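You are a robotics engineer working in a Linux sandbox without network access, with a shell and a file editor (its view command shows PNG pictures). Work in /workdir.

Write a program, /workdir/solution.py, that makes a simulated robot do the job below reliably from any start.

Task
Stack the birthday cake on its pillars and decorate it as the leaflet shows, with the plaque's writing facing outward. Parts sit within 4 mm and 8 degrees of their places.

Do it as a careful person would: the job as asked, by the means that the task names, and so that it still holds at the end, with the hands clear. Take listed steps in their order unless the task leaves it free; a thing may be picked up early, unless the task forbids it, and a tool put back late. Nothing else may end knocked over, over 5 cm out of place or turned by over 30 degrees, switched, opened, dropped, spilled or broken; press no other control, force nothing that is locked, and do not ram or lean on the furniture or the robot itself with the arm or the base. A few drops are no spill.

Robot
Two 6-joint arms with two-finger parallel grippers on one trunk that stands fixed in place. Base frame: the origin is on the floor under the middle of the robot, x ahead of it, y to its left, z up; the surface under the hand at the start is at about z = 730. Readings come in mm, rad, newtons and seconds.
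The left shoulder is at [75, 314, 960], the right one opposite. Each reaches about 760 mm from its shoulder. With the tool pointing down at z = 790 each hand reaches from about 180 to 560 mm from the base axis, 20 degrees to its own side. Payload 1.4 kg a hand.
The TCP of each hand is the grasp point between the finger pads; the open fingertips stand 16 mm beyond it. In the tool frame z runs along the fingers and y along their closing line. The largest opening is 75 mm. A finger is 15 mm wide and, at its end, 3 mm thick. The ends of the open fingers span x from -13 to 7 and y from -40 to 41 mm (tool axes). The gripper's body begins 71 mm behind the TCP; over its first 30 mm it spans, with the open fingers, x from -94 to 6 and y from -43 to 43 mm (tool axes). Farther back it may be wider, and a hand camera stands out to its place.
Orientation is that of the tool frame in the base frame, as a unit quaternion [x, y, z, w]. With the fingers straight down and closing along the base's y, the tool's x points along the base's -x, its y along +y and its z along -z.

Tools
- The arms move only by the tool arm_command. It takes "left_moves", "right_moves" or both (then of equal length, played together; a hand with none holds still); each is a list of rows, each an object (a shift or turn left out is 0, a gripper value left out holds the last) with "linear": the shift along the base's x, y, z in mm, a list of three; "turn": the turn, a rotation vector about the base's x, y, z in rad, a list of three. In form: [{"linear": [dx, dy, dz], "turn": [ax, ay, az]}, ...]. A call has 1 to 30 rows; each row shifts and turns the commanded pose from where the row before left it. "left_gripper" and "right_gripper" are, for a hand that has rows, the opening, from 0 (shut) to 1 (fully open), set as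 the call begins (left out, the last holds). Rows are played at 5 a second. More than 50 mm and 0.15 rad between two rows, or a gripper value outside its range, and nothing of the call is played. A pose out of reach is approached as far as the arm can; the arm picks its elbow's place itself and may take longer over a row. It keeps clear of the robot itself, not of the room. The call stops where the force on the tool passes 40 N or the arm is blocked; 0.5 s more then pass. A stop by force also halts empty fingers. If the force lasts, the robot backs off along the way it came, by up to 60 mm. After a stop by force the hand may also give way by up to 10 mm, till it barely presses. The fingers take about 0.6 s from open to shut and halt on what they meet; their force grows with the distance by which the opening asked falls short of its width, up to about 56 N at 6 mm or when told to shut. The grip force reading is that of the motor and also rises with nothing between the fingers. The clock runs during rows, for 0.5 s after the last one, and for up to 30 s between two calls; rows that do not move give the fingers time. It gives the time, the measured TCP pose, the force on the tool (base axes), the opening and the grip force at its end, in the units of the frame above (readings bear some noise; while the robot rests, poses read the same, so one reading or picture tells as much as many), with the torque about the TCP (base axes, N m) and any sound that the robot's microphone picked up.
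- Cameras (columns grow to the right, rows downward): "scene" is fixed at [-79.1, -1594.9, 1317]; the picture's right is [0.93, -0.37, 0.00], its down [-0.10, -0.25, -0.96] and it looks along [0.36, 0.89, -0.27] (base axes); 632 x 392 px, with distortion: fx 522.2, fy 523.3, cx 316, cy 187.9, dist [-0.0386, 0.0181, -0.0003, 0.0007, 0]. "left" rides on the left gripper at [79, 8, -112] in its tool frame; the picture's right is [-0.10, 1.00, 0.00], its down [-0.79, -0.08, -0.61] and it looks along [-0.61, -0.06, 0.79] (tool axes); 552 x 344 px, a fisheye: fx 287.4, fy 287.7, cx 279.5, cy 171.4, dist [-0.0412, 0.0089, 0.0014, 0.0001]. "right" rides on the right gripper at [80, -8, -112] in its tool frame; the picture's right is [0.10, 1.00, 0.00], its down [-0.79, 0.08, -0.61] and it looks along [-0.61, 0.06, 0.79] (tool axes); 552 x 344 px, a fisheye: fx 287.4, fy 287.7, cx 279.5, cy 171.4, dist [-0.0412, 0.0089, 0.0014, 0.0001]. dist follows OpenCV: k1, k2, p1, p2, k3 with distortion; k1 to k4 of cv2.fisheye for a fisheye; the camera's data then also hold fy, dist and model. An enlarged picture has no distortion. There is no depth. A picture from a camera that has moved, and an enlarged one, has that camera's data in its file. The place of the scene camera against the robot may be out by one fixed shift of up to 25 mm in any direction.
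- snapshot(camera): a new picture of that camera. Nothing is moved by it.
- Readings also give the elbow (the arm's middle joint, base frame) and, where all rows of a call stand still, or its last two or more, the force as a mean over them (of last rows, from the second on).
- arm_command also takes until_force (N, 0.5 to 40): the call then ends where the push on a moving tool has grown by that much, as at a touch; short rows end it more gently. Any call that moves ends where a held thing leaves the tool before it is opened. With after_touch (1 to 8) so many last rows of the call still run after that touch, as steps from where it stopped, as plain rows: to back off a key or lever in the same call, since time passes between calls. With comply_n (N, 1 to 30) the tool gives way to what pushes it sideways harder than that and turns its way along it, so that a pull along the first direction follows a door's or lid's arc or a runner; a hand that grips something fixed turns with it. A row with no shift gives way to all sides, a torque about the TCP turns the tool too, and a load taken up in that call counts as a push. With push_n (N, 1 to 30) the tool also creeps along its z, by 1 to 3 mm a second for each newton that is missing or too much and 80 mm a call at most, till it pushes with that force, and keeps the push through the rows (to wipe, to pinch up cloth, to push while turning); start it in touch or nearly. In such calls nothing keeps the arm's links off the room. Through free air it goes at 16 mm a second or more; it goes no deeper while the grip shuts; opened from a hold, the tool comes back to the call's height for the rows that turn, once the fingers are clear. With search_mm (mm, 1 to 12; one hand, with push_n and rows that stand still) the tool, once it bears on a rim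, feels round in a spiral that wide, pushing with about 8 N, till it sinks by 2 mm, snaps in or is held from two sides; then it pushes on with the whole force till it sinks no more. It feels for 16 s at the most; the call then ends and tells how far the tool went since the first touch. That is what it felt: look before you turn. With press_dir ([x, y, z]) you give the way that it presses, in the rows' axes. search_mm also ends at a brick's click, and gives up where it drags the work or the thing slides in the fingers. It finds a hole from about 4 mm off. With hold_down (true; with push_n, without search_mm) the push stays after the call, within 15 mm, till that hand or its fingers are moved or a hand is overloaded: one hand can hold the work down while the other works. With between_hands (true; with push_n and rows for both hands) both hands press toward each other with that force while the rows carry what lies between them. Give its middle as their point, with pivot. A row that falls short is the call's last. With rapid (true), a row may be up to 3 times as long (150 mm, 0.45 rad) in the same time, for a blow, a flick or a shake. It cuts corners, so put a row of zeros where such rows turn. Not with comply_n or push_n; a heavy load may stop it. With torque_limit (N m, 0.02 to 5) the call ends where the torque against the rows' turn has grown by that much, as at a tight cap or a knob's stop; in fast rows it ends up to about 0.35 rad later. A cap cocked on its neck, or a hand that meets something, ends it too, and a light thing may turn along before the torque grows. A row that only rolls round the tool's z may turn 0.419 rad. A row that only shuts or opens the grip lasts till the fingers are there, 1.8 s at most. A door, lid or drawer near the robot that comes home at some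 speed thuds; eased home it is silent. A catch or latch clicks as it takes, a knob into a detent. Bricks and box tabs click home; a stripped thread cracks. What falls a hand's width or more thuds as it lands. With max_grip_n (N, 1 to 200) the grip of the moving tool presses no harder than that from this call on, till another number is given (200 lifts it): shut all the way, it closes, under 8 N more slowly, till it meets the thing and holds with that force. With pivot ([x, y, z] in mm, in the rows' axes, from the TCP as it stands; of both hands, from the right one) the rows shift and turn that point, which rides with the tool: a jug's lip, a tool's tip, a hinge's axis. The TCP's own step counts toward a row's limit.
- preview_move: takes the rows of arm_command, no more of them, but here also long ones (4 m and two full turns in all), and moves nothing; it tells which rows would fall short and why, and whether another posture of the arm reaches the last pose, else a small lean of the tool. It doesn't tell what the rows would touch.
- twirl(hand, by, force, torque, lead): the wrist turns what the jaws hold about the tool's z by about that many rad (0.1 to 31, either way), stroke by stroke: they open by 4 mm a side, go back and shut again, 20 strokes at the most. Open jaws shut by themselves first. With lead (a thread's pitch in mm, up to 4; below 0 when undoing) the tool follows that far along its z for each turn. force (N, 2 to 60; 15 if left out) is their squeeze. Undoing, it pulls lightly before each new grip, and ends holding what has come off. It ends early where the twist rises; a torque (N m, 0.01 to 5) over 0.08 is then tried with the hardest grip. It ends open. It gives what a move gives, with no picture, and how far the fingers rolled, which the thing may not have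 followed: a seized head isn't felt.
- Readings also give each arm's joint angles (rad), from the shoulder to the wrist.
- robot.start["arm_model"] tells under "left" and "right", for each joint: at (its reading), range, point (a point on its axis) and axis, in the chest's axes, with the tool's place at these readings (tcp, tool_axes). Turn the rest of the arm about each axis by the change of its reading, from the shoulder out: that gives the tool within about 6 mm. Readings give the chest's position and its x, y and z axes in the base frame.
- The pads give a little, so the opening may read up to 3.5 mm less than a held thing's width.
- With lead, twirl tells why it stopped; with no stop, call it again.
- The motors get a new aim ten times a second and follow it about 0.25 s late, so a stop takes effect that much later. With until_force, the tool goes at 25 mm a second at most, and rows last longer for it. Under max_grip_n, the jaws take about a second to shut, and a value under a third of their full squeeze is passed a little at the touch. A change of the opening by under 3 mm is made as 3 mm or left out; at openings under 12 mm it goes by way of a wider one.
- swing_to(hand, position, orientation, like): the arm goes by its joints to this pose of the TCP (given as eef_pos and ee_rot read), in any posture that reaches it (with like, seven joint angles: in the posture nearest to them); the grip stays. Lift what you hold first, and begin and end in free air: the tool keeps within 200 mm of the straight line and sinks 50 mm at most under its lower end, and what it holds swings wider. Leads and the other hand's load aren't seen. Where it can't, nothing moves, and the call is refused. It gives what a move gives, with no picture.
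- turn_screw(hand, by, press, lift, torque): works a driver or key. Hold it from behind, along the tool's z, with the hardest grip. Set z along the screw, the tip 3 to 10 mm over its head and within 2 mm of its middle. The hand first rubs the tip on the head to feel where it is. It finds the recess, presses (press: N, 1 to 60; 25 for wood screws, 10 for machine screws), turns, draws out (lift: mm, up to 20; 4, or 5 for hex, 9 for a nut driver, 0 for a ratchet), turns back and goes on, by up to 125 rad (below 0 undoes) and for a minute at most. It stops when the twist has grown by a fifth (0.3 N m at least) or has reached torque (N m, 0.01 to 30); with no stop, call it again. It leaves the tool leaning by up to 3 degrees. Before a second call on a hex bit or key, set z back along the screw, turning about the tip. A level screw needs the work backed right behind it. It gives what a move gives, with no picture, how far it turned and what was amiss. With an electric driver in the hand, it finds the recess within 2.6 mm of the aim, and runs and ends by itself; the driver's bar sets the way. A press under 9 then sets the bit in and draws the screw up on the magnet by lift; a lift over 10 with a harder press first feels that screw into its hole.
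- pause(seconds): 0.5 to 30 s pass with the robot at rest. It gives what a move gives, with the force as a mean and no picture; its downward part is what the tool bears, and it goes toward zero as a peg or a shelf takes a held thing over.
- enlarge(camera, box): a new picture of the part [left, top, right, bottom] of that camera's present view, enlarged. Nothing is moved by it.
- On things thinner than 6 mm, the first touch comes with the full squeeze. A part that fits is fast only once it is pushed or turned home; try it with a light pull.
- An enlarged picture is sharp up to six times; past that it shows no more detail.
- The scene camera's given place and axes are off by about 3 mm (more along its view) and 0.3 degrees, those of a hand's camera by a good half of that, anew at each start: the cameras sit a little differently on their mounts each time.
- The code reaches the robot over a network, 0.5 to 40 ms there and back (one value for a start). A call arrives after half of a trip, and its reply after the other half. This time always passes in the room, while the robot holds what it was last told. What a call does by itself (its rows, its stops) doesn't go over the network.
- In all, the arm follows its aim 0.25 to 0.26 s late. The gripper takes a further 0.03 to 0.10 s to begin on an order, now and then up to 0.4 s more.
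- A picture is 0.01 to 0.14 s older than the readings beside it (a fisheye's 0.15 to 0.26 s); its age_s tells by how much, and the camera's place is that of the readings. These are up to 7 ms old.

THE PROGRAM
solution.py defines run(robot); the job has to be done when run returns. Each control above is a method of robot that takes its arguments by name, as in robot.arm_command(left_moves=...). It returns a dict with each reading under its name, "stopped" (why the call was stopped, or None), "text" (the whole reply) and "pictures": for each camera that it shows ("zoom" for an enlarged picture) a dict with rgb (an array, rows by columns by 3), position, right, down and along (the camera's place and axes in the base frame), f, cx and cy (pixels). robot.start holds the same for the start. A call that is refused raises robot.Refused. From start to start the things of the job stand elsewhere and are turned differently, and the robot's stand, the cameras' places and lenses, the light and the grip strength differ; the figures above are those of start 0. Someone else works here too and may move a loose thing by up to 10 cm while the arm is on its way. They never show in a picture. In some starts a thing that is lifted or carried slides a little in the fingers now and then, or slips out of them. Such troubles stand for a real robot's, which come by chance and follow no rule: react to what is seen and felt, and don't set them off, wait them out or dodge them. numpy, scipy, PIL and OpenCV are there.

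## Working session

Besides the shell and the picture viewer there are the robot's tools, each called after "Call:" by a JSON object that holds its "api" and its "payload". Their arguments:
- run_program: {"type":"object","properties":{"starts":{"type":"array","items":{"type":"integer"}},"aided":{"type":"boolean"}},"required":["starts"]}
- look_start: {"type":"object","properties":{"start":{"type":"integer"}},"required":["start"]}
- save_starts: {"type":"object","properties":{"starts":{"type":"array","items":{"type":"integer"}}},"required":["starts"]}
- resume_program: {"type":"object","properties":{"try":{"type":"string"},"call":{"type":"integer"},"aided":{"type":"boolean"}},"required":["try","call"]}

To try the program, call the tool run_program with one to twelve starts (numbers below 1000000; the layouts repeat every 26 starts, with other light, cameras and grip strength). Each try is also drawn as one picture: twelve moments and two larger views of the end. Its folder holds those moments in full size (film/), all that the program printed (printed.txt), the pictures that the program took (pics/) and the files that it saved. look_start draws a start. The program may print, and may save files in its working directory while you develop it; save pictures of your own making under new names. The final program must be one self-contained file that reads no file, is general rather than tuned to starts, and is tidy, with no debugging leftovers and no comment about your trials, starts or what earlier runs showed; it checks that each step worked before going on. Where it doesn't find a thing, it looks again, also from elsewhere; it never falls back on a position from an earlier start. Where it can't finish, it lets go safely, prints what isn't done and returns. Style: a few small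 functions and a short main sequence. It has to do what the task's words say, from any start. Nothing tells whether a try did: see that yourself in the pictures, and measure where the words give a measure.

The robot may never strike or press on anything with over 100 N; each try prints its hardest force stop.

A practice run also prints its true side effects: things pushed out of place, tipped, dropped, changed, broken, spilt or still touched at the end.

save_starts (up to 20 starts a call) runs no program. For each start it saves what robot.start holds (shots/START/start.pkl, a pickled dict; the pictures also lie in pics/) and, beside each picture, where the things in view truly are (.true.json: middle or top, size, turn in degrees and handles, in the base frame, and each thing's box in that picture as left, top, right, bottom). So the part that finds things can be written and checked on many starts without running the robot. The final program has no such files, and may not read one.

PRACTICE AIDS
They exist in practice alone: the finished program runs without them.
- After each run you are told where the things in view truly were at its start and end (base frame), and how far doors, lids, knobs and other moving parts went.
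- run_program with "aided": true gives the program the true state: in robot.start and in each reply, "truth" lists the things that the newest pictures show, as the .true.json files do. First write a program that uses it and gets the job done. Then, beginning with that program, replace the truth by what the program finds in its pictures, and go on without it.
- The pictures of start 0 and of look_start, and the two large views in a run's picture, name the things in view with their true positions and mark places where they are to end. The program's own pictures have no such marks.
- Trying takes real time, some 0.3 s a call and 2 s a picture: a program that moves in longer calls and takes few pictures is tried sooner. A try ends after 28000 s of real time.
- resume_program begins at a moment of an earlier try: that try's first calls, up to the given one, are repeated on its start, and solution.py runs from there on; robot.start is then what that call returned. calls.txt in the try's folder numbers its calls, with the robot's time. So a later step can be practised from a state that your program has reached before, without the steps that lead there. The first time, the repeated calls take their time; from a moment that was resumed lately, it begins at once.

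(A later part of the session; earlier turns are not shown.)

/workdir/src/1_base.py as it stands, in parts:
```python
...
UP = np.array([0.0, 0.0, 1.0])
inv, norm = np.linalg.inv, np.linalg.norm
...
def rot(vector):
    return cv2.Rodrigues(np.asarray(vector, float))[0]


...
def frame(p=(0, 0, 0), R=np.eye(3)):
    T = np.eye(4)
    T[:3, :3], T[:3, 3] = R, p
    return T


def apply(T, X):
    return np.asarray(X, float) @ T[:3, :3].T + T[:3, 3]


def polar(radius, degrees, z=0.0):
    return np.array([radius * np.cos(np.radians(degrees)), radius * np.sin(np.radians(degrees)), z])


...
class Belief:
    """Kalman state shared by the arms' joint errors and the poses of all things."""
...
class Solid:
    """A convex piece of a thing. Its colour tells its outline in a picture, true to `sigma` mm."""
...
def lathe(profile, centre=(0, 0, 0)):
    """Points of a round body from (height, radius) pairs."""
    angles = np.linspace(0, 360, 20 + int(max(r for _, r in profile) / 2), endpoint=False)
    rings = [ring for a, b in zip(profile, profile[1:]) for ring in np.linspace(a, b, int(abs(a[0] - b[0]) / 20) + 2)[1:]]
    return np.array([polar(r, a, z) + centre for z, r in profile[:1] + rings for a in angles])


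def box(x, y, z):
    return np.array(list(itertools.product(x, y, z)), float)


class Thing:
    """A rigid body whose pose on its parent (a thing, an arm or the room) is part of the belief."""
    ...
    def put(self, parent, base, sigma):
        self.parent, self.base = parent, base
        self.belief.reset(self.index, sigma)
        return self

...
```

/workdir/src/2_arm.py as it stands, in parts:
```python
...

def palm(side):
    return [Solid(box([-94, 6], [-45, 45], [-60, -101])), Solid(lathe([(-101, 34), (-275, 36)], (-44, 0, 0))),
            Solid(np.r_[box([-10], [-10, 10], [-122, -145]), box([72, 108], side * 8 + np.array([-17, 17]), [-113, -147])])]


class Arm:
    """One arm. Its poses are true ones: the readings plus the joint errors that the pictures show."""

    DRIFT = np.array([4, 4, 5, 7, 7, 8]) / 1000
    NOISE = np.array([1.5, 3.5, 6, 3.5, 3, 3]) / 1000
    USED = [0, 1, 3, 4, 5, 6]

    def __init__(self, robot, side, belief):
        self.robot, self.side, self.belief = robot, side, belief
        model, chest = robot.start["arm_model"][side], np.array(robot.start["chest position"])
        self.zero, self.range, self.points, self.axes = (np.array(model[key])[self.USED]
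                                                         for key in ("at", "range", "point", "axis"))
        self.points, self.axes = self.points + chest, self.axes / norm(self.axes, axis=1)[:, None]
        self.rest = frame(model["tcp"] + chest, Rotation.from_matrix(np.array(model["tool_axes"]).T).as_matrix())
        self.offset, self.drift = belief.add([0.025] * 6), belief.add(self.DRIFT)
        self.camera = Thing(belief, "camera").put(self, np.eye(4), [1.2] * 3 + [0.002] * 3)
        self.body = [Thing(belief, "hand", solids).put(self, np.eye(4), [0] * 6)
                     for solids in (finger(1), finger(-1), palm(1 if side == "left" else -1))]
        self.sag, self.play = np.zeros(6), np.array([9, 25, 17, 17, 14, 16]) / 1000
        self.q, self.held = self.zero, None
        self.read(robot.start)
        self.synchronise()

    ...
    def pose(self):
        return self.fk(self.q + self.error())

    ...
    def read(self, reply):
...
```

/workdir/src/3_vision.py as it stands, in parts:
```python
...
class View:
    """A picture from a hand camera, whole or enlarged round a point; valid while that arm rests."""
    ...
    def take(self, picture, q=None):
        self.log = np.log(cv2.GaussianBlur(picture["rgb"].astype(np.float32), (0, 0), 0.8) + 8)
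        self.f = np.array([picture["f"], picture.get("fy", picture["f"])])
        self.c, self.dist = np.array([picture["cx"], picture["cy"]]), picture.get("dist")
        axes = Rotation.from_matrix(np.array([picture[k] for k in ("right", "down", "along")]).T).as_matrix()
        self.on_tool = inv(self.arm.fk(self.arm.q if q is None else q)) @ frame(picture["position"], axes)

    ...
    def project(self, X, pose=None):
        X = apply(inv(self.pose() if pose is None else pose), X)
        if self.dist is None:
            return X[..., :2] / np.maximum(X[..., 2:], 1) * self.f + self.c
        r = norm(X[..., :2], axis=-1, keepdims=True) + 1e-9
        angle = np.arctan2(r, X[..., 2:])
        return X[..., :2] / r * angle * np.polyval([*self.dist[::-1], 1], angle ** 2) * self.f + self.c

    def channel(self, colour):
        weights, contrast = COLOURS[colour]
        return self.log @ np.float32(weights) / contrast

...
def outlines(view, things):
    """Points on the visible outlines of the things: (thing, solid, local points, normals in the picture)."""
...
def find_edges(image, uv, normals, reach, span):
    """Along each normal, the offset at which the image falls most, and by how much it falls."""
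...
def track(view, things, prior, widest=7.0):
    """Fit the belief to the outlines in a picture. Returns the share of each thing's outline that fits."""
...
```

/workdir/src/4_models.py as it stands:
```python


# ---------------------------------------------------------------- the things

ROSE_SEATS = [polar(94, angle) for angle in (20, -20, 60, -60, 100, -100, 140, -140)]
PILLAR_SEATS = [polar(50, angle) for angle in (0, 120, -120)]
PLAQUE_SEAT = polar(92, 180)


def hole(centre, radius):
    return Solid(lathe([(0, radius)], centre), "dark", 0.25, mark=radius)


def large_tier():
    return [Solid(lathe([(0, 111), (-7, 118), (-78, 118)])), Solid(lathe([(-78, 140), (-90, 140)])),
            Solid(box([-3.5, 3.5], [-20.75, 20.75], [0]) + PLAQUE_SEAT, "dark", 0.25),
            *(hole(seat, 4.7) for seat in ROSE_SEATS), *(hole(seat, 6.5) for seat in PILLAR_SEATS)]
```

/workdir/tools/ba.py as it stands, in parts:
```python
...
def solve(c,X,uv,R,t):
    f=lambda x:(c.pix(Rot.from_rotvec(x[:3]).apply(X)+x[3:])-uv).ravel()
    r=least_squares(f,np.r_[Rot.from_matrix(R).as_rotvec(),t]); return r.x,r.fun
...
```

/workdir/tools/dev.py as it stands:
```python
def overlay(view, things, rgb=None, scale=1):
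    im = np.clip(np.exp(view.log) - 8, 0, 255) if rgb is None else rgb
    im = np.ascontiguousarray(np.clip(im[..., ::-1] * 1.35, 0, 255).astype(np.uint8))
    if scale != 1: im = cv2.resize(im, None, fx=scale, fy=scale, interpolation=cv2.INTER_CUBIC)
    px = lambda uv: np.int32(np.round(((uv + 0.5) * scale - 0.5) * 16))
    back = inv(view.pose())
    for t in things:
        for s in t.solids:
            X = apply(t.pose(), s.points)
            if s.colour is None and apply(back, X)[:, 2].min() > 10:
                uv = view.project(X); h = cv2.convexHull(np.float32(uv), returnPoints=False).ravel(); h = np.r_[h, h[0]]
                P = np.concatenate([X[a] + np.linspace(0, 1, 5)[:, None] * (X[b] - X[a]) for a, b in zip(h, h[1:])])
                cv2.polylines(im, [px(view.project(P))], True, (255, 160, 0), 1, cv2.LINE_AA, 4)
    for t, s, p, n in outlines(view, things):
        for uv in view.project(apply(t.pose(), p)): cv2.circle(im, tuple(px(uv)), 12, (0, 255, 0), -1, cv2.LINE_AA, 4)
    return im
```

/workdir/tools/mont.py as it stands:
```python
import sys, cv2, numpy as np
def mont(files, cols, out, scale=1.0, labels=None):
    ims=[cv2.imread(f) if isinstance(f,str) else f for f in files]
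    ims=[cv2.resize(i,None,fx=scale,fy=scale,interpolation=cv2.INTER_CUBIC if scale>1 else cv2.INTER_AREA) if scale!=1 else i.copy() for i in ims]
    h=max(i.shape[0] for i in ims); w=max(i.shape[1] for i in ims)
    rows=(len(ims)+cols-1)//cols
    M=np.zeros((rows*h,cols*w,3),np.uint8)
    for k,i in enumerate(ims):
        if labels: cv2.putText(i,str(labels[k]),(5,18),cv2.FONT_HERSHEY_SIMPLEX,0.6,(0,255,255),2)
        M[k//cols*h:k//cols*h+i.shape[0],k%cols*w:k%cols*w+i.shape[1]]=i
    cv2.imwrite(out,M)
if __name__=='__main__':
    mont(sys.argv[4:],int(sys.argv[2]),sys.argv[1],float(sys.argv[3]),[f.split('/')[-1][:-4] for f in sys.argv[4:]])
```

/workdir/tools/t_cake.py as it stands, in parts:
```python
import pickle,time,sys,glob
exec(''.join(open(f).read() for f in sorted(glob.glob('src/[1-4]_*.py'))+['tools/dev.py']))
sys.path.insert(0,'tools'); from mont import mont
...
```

View /workdir/view/t.png

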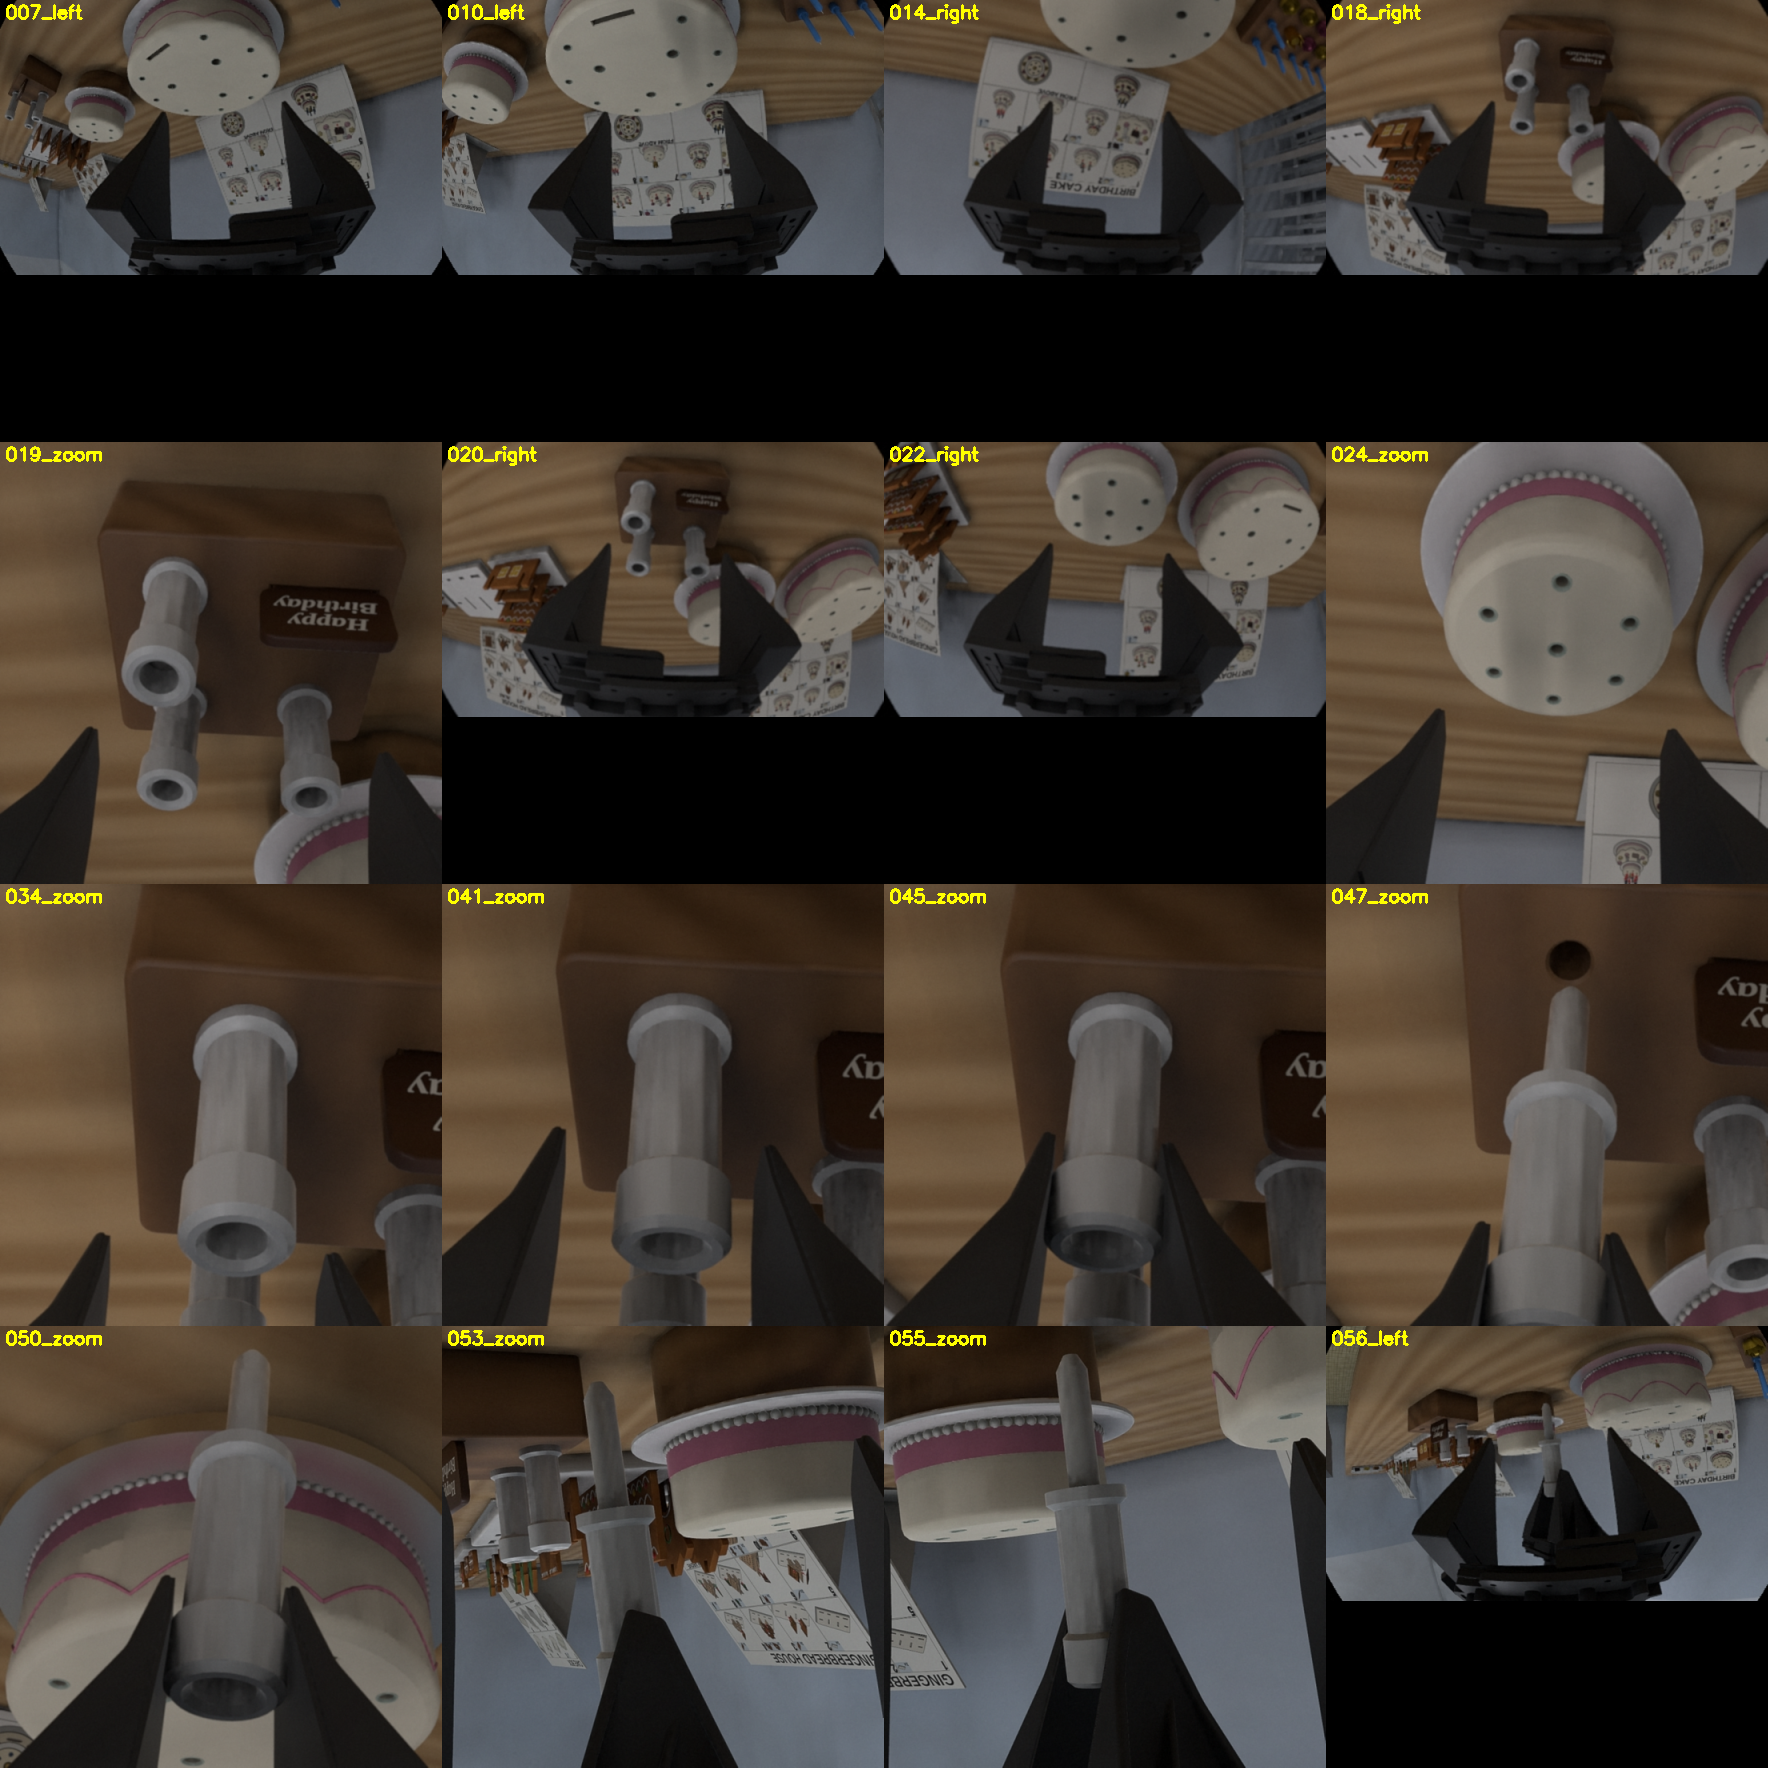

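```bash
cd /workdir && python3 tools/mont.py view/t.png 4 0.85 runs/013_start4/pics/{057,074,091,095,100,102,105,107,122,127,129,130}_zoom.png
```

```text
(no output)
```

View /workdir/view/t.png

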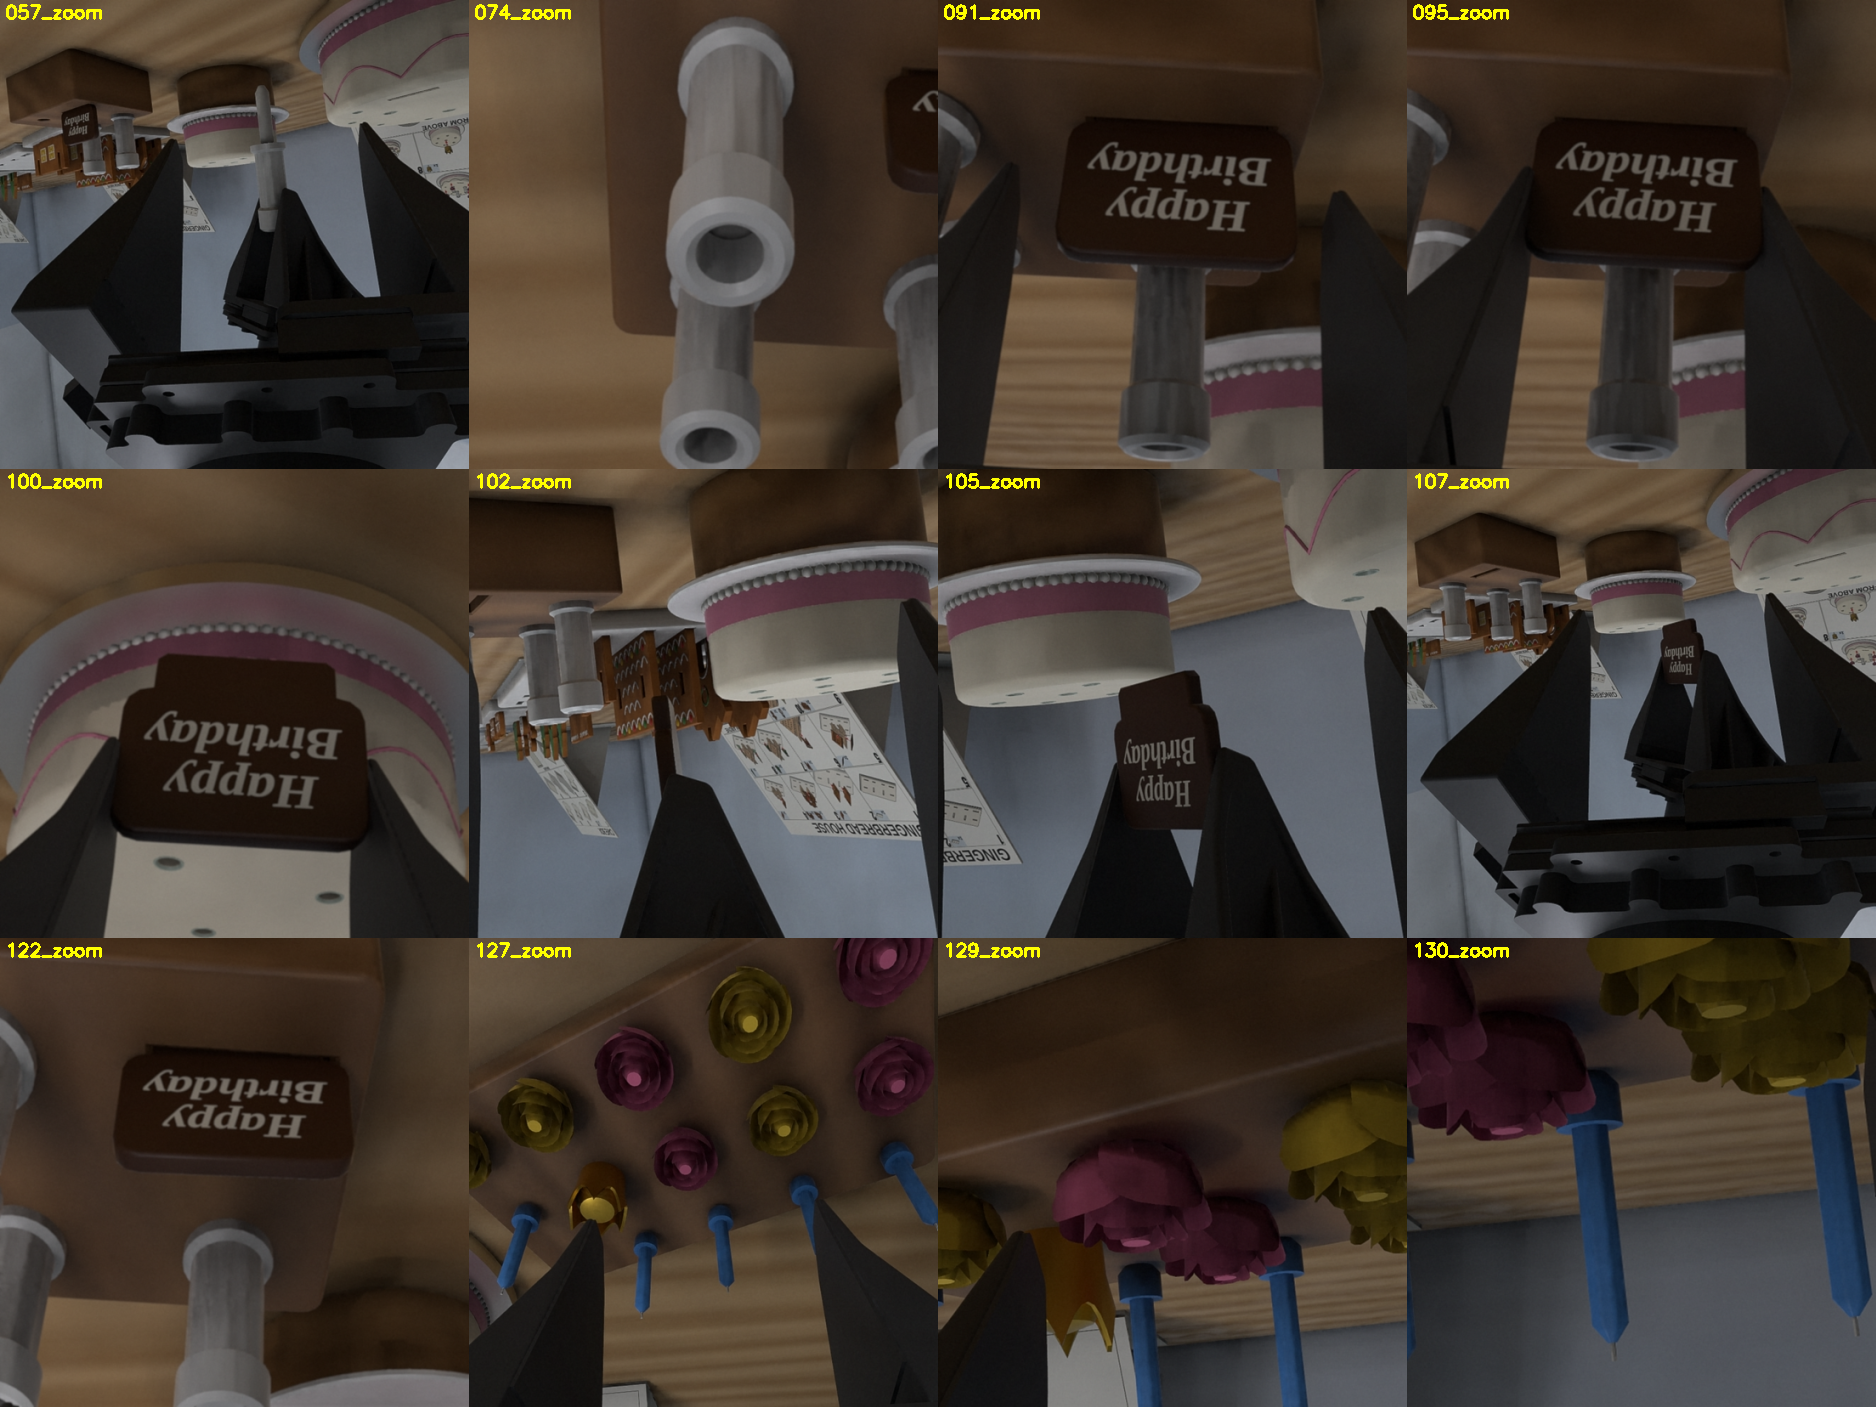

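```bash
cd /workdir && python3 - <<'EOF'
s=open('src/2_arm.py').read()
a=s.index('def palm'); b=s.index('class Arm')
s=s[:a]+'''def palm():
    return [Solid(box([-94, 6], [-45, 45], [-60, -101])), Solid(lathe([(-101, 34), (-275, 36)], (-44, 0, 0)))]


def camera_on_stalk():
    return [Solid(np.r_[box([-10], [-10, 10], [-122, -145]), box([72, 108], [-25, 25], [-113, -147])])]


'''+s[b:]
s=s.replace('Thing(belief, "camera").put','Thing(belief, "camera", camera_on_stalk()).put').replace('palm(1 if side == "left" else -1)','palm()')
open('src/2_arm.py','w').write(s)
EOF
cat >> src/4_models.py <<'EOF'


def pin(length, radius):
    return Solid(lathe([(-length, 0.4 * radius), (0.8 * radius - length, radius), (0, radius)]), "white", 0.25)


def pillar():
    profiles = [(0, 12.5), (4, 12.5), (5, 11.5)], [(5, 10.5), (47, 10.5)], [(47, 12.5), (61.5, 12.5), (63, 11)]
    return [pin(42, 5), *(Solid(lathe(profile), "white") for profile in profiles), hole((0, 0, 63), 7.5)]


def plaque():
    corners = [np.r_[x, (polar(6, angle)[:2] + [20, 11]) * [sy, sz] + [0, 17]]
               for x in (-2.5, 2.5) for sy in (-1, 1) for sz in (-1, 1) for angle in range(0, 91, 30)]
    return [Solid(box([-2.5, 2.5], [-19.5, 19.5], [-12, 0]), "dark"), Solid(corners, "dark", mark=12)]


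def rose(colour):
    head = lathe([(0, 8), (3, 12.5), (9, 15.5), (16, 15.5), (21, 9)])
    return [pin(23, 3), Solid(head, colour, 0.9, mark=14), Solid(lathe([(21.5, 3.2)]), "light", 0.2)]


def crown():
    return [pin(23, 3), Solid(lathe([(0, 14), (22, 14)]), "yellow", mark=14), Solid(lathe([(22, 14), (32, 15.5)]))]


def candle():
    return [pin(19, 2.3), Solid(lathe([(0, 7.5), (9, 7.5)]), "blue", mark=6),
            Solid(lathe([(9, 4), (50, 4), (55, 0.8)]), "blue"), Solid(lathe([(55, 0.6), (60, 0.6)]))]
EOF
cat > tools/off.py <<'EOF'
import pickle,time,sys,glob,json
exec(''.join(open(f).read() for f in sorted(glob.glob('src/[1-4]_*.py'))+['tools/dev.py']))
sys.path.insert(0,'tools'); from mont import mont
np.set_printoptions(precision=2,suppress=True,linewidth=200)
def load(path,B):
    j=json.load(open(path+'.json')); j['rgb']=cv2.imread(path+'.png')[...,::-1]
    if 'dist' in j: j['dist']=np.array(j['dist'])
    class A: belief=B; q=None; body=[]; camera=Thing(B,'cam').put(None,np.eye(4),[0]*6); fk=staticmethod(lambda q:np.eye(4))
    v=View.__new__(View); v.arm=A; v.take(j); return v
def guess(v,uv0,z0,uv1,z1):
    """upright thing whose axis points z0,z1 are at those pixels"""
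    from scipy.optimize import least_squares
    f=lambda p:np.r_[v.project(p+UP*z0)-uv0,v.project(p+UP*z1)-uv1]
    return least_squares(f,apply(v.pose(),[0,0,150])).x
EOF
cat > /tmp/fit.py <<'EOF'
exec(open('tools/off.py').read())
a='runs/013_start4/pics/'; b='runs/007_start7/pics/'
cases=[(a+'055_zoom',pillar(),(235,35),-42,(255,452),63,0),(a+'034_zoom',pillar(),(306,205),2,(296,445),63,0),(a+'050_zoom',pillar(),(316,32),-42,(282,452),63,0),
(a+'100_zoom',plaque(),(290,225),-12,(280,435),34,20),(a+'105_zoom',plaque(),(262,250),-12,(262,420),34,20),(b+'016_zoom',rose('pink'),(278,270),-23,(264,495),21.5,0),
(a+'129_zoom',rose('pink'),(225,255),0,(232,357),21.5,0),(b+'033_zoom',candle(),(264,222),-19,(270,395),9,0),(b+'028_zoom',candle(),(298,195),0,(323,520),60,0),
(b+'046_zoom',crown(),(238,245),0,(245,420),32,0),(b+'051_zoom',crown(),(263,270),-23,(270,385),0,0),(b+'011_zoom',rose('pink'),(292,265),0,(292,345),21.5,0)]
ims=[]
for p,sol,u0,z0,u1,z1,yaw in cases:
    B=Belief(); v=load(p,B); t=Thing(B,'t',sol).put(None,frame(guess(v,u0,z0,u1,z1),rot(UP*np.radians(yaw))),[4,4,4,.04,.04,.05])
    for k in range(2): f=track(v,[t],(B.x.copy(),np.diag(np.r_[[0]*6,16,16,16,.002,.002,.002])),2.5)
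    print(p[-8:],f.get(t),B.x[6:]); im=overlay(v,[t],scale=1); ims.append(im)
mont(ims,4,'view/t.png',0.9)
EOF
python3 /tmp/fit.py
```

```text
055_zoom 0.41708542713567837 [0.19 2.73 1.18 0.02 0.05 0.  ]
034_zoom 0.5485232067510548 [ 3.28  0.02 -2.53  0.01  0.02  0.  ]
050_zoom 0.46530612244897956 [-2.05  0.47  4.56  0.04 -0.02 -0.01]
100_zoom 0.6909090909090909 [ 6.05  0.71 -4.3  -0.01  0.02  0.04]
105_zoom 0.5981308411214953 [-2.59  5.18  0.01 -0.01  0.02  0.02]
016_zoom 0.5041322314049587 [-1.24  0.32  0.3   0.08 -0.03  0.  ]
129_zoom 0.45528455284552843 [-3.62  0.23  1.41 -0.02 -0.01  0.  ]
033_zoom 0.6293103448275862 [ 3.82  0.21 -2.98  0.03  0.04  0.  ]
028_zoom 0.7762237762237763 [-2.03 -0.89  1.69 -0.01  0.02  0.  ]
046_zoom 0.6610169491525424 [ 6.46 -1.73 -2.85  0.   -0.02  0.  ]
051_zoom 0.921875 [-2.8   0.57  4.31 -0.02  0.02 -0.01]
011_zoom 0.42857142857142855 [ 3.05  0.72 -1.19  0.03 -0.05 -0.  ]
```

View /workdir/view/t.png

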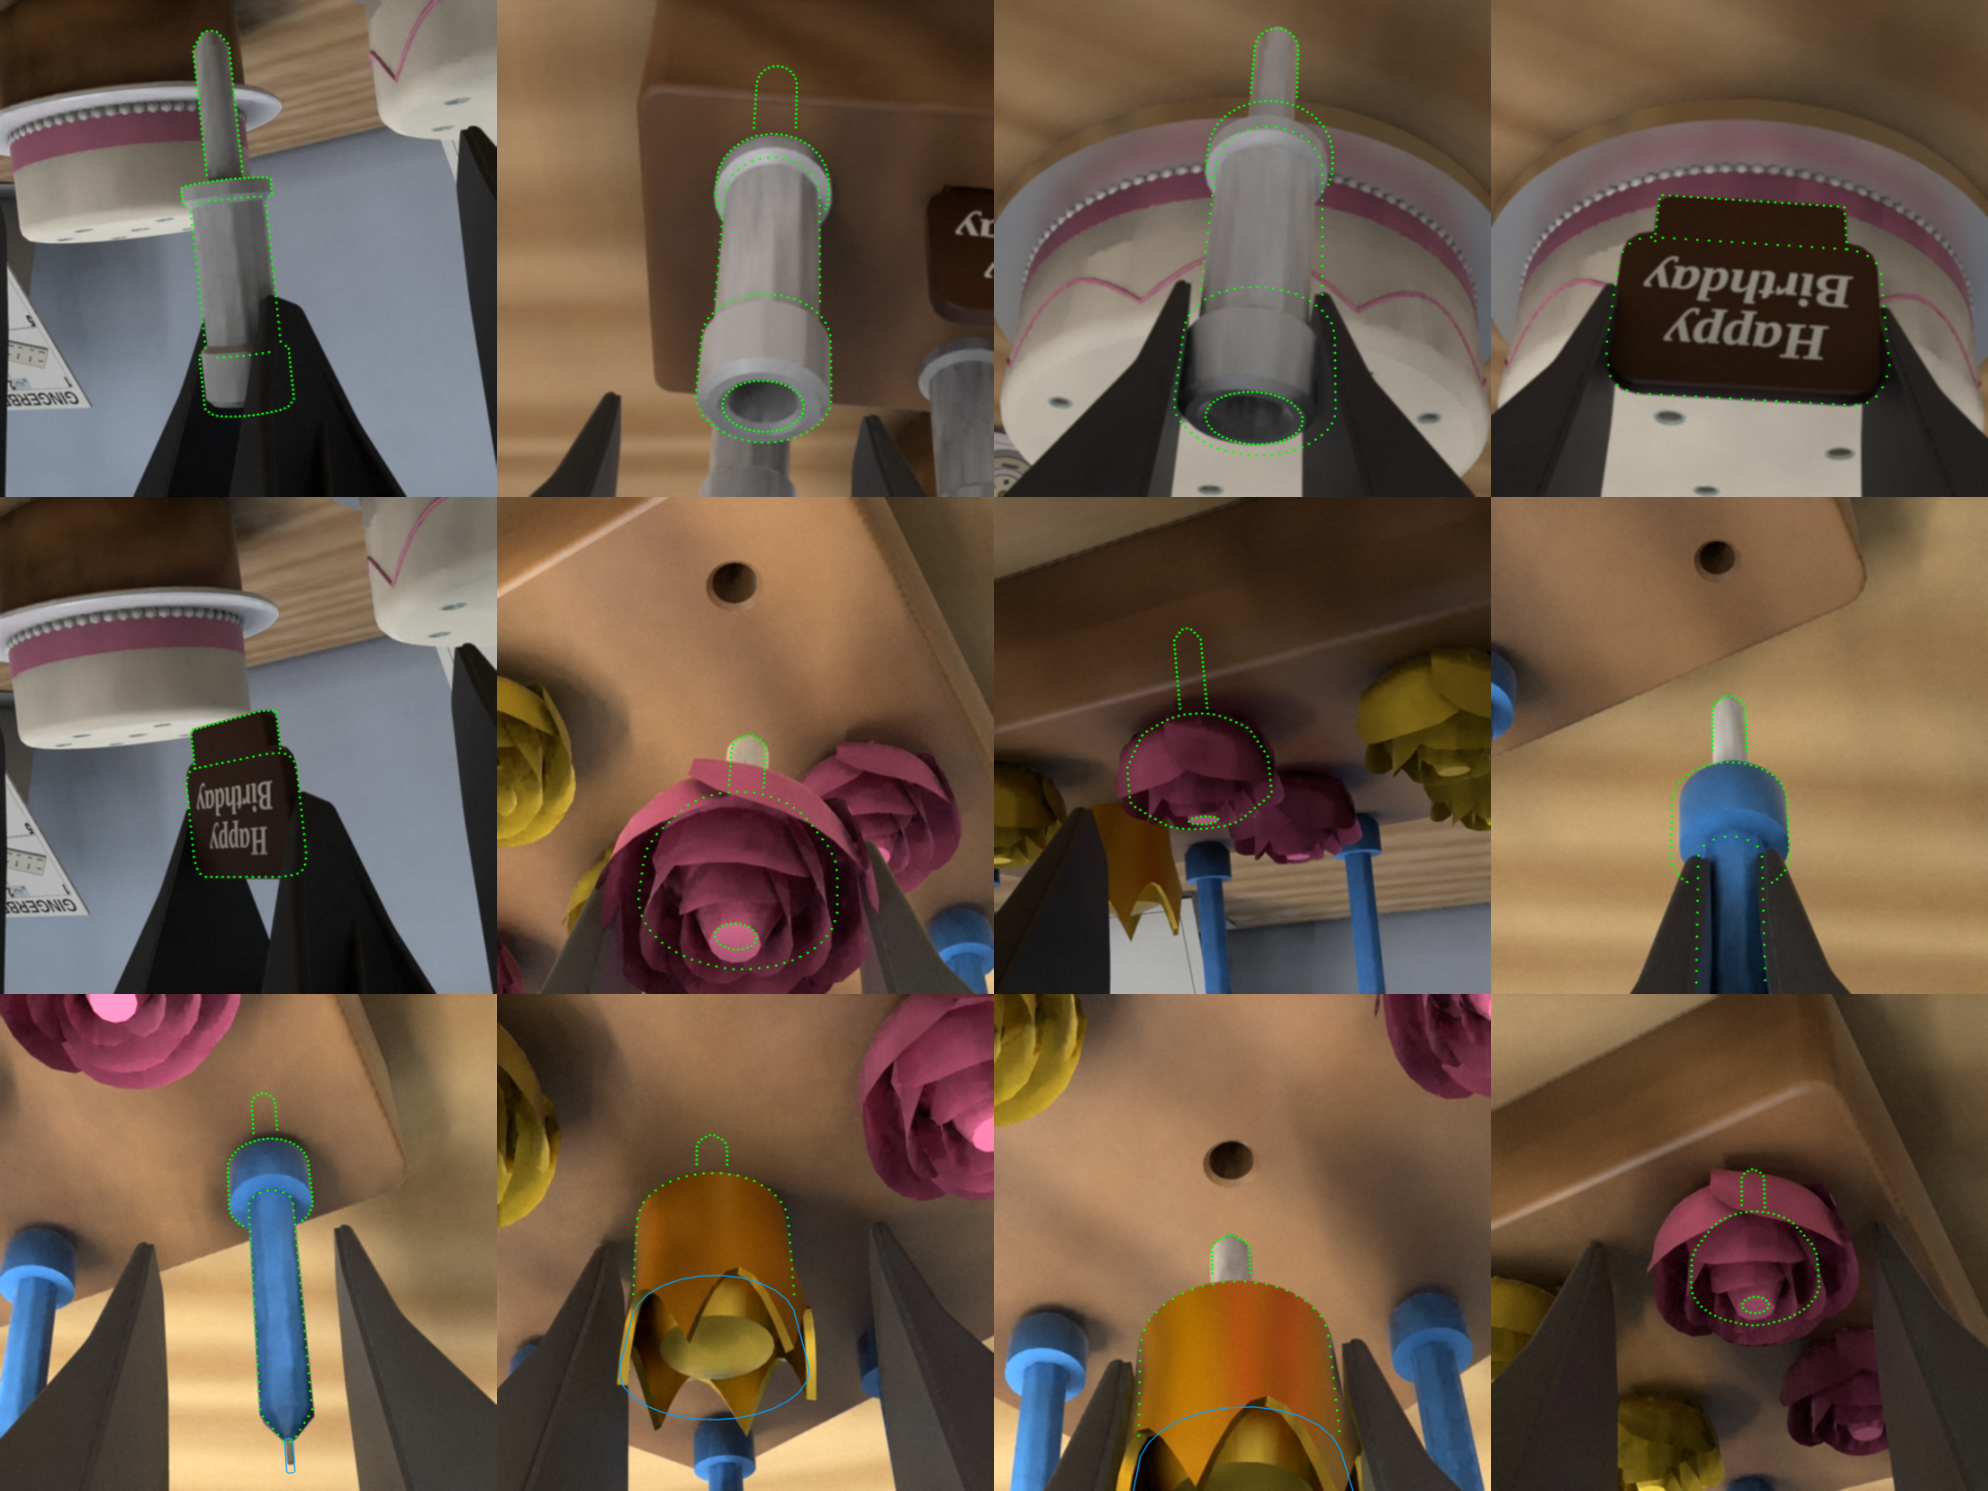

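```bash
cd /workdir && cat > tools/shape.py <<'EOF'
from scipy.optimize import least_squares
def sdist(uv,pts):
    h=uv[cv2.convexHull(np.float32(uv),returnPoints=False).ravel()]; e=np.roll(h,-1,0)-h; L=norm(e,axis=1); k=L>1e-3; n=(e@[[0,-1],[1,0]])[k]/L[k,None]
    return ((pts[:,None]-h[k])*n).sum(-1).max(1)
def shapefit(make,p0,sig,cases,reaches=(2.5,1.5,1,0.7,0.5),show=None):
    """make(p)->list of (points,colour,sigma); cases: dict(view,T,sigma(6),occ=[things])"""
    p=np.array(p0,float); X=[np.zeros(6) for c in cases]; sig=np.array(sig,float)
    pose=lambda c,x:c['T']@frame(x[:3],rot(x[3:]))
    for reach in reaches:
        sol=[Solid(*a) for a in make(p)]; obs=[]
        for c,x in zip(cases,X):
            v=c['view']; t=Thing(Belief(),'t',sol); t.base=pose(c,x); o=[]; c['thing']=t
            for th,s,pts,n in outlines(v,[t]+c.get('occ',[])):
                if th is not t or sol.index(s) in c.get('skip',()): continue
                W=apply(t.pose(),pts); uv=v.project(W); sc=v.f[0]/norm(W-v.pose()[:3,3],axis=1); r=(reach+s.sigma)*sc+1
                off,fall=find_edges(v.channel(s.colour),uv,n,r,np.maximum(1.2,r/12)); k=fall>0.25
                if k.sum()>2: o.append((sol.index(s),(uv+off[:,None]*n)[k],np.hypot(sc[k]*s.sigma*0.6,0.3)))
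            obs.append(o)
        def res_case(i,P,x):
            c=cases[i]; T=pose(c,x); cp=c['view'].pose()
            return np.concatenate([sdist(c['view'].project(apply(T,P[j][0]),cp),e)/s for j,e,s in obs[i]]+[3*x/np.array(c['sigma'])])
        for it in range(3):
            P=make(p); Ps=[make(p+np.eye(len(p))[k]*0.02) for k in range(len(p))]; n=len(p); N=n+6*len(cases); A=np.zeros((N,N)); b=np.zeros(N)
            for i,x in enumerate(X):
                r=res_case(i,P,x); J=np.zeros((len(r),N)); d=np.r_[[.02]*3,[2e-4]*3]
                for k in range(n): J[:,k]=(res_case(i,Ps[k],x)-r)/0.02
                for k in range(6): J[:,n+6*i+k]=(res_case(i,P,x+np.eye(6)[k]*d[k])-r)/d[k]
                w=1/(1+(r/(1+2*reach))**2); w[-6:]=1; A+=J.T*w@J; b-=J.T@(w*r)
            A[:n,:n]+=np.diag(9/sig**2); b[:n]-=9*(p-p0)/sig**2; dx=np.linalg.solve(A,b); p+=dx[:n]; X=[x+dx[n+6*i:n+6*i+6] for i,x in enumerate(X)]
    sol=[Solid(*a) for a in make(p)]
    for c,x in zip(cases,X): c['thing'].solids=sol; c['thing'].base=pose(c,x); c['x']=x
    print('fit',p.round(2),'\n sd',(3*np.sqrt(np.diag(inv(A))[:len(p)])).round(2))
    return p
def quicklathe(profile,centre=(0,0,0),n=24):
    a=np.linspace(0,2*np.pi,n,endpoint=False); return np.concatenate([np.c_[r*np.cos(a),r*np.sin(a),z+0*a]+centre for z,r in profile])
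EOF
cat > /tmp/fit2.py <<'EOF'
exec(open('tools/off.py').read()); exec(open('tools/shape.py').read())
a='runs/013_start4/pics/'; B=Belief(); Q=quicklathe
def small(p):
    rh,r0,r1,rc,zp,edge=p
    return [(Q([(0,r1)]),'dark',.25)]+[(Q([(0,r0)],polar(rh,60*k)),'dark',.25) for k in range(6)]+[(Q([(zp,84),(zp-3,84)],n=72),'white',.4),(Q([(0,rc-edge),(-.3*edge,rc-.3*edge),(-edge,rc),(zp+1,rc)],n=72),'light',.4)]
cases=[dict(view=load(a+n,B),T=frame([551,-301,844]),sigma=[6,6,6,.05,.05,.05]) for n in('024_zoom','022_right','007_left','010_left')]
for c,px in zip(cases,[(289,259),(282,86),(128,153),(52,90)]):
    v=c['view']; r=least_squares(lambda x:v.project(np.r_[x,844])-px,[551,-301]); c['T'][:2,3]=r.x; print(r.x)
p=shapefit(small,[42,4,4.5,63,-60,5],[3,1,1,3,3,2],cases,(5,4,3,2,1,.7))
for c in cases: print(c['x'])
mont([overlay(c['view'],[c['thing']]) for c in cases],2,'view/t.png',1.3)
EOF
python3 /tmp/fit2.py
```

```text
[ 540.33 -297.33]
[ 537.16 -298.18]
[ 541.65 -245.38]
[ 502.33 -207.98]
fit [ 41.61   2.67   3.21  62.57 -55.28   5.75] 
 sd [0.17 0.08 0.19 0.22 0.46 0.6 ]
[ 6.35  0.15 -7.98  0.    0.04  0.05]
[ 9.03  0.27 -7.28  0.01  0.05  0.05]
[ 1.02  0.2   1.24 -0.03  0.03  0.03]
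[-2.39 -1.31  0.04 -0.   -0.    0.  ]
```

View /workdir/view/t.png

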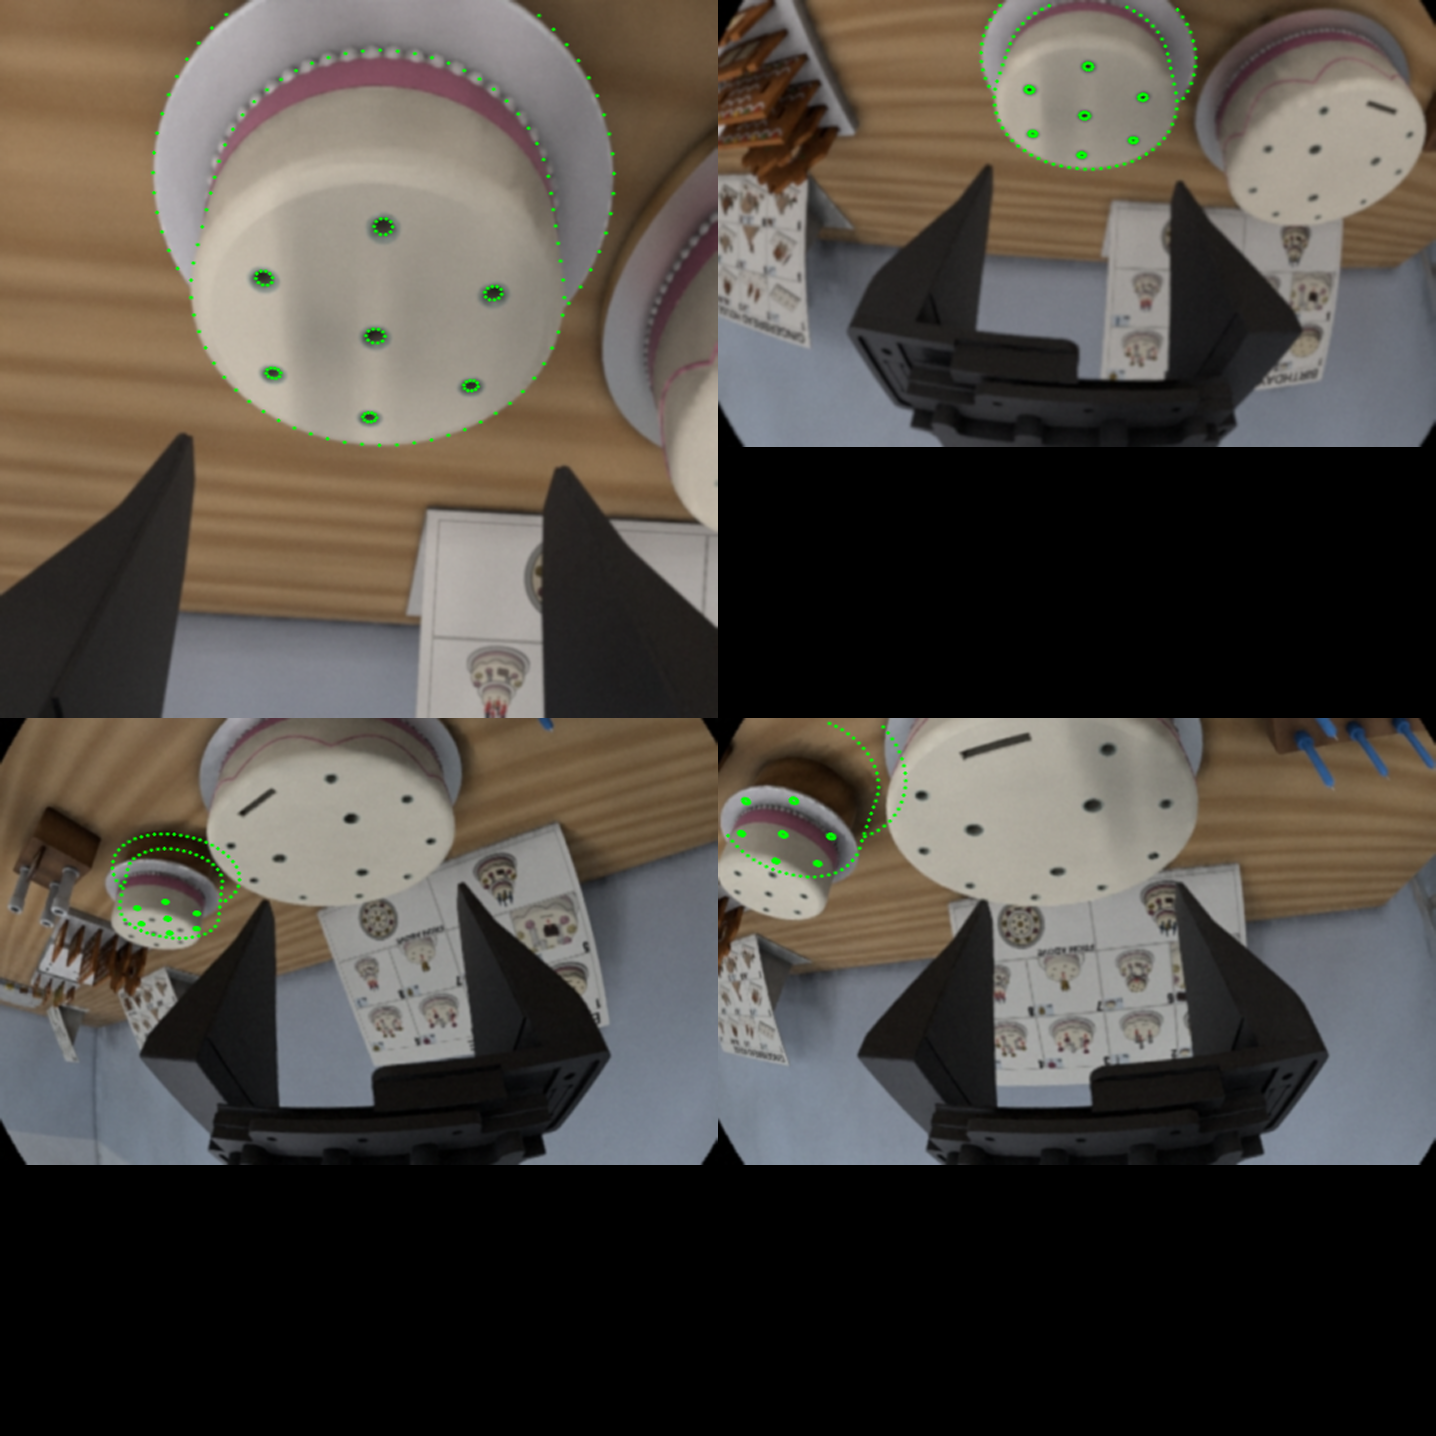

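```bash
cd /workdir && cat > /tmp/ch.py <<'EOF'
exec(open('tools/off.py').read())
B=Belief(); ims=[]
fs=sorted(glob.glob('runs/010_start4/pics/*_zoom.png')); print(len(fs))
for f in [fs[2],'runs/013_start4/pics/024_zoom.png','runs/013_start4/pics/050_zoom.png','runs/008_start2/pics/161_zoom.png']:
    v=load(f[:-4],B); ims.append(overlay(v,[]))
    for c in('white','dark'):
        x=v.channel(c); x=(x-np.median(x[150:400,150:400]))*60+128; ims.append(cv2.cvtColor(np.clip(x,0,255).astype(np.uint8),cv2.COLOR_GRAY2BGR))
mont(ims,6,'view/t.png',0.6)
EOF
python3 /tmp/ch.py
```

```text
74
```

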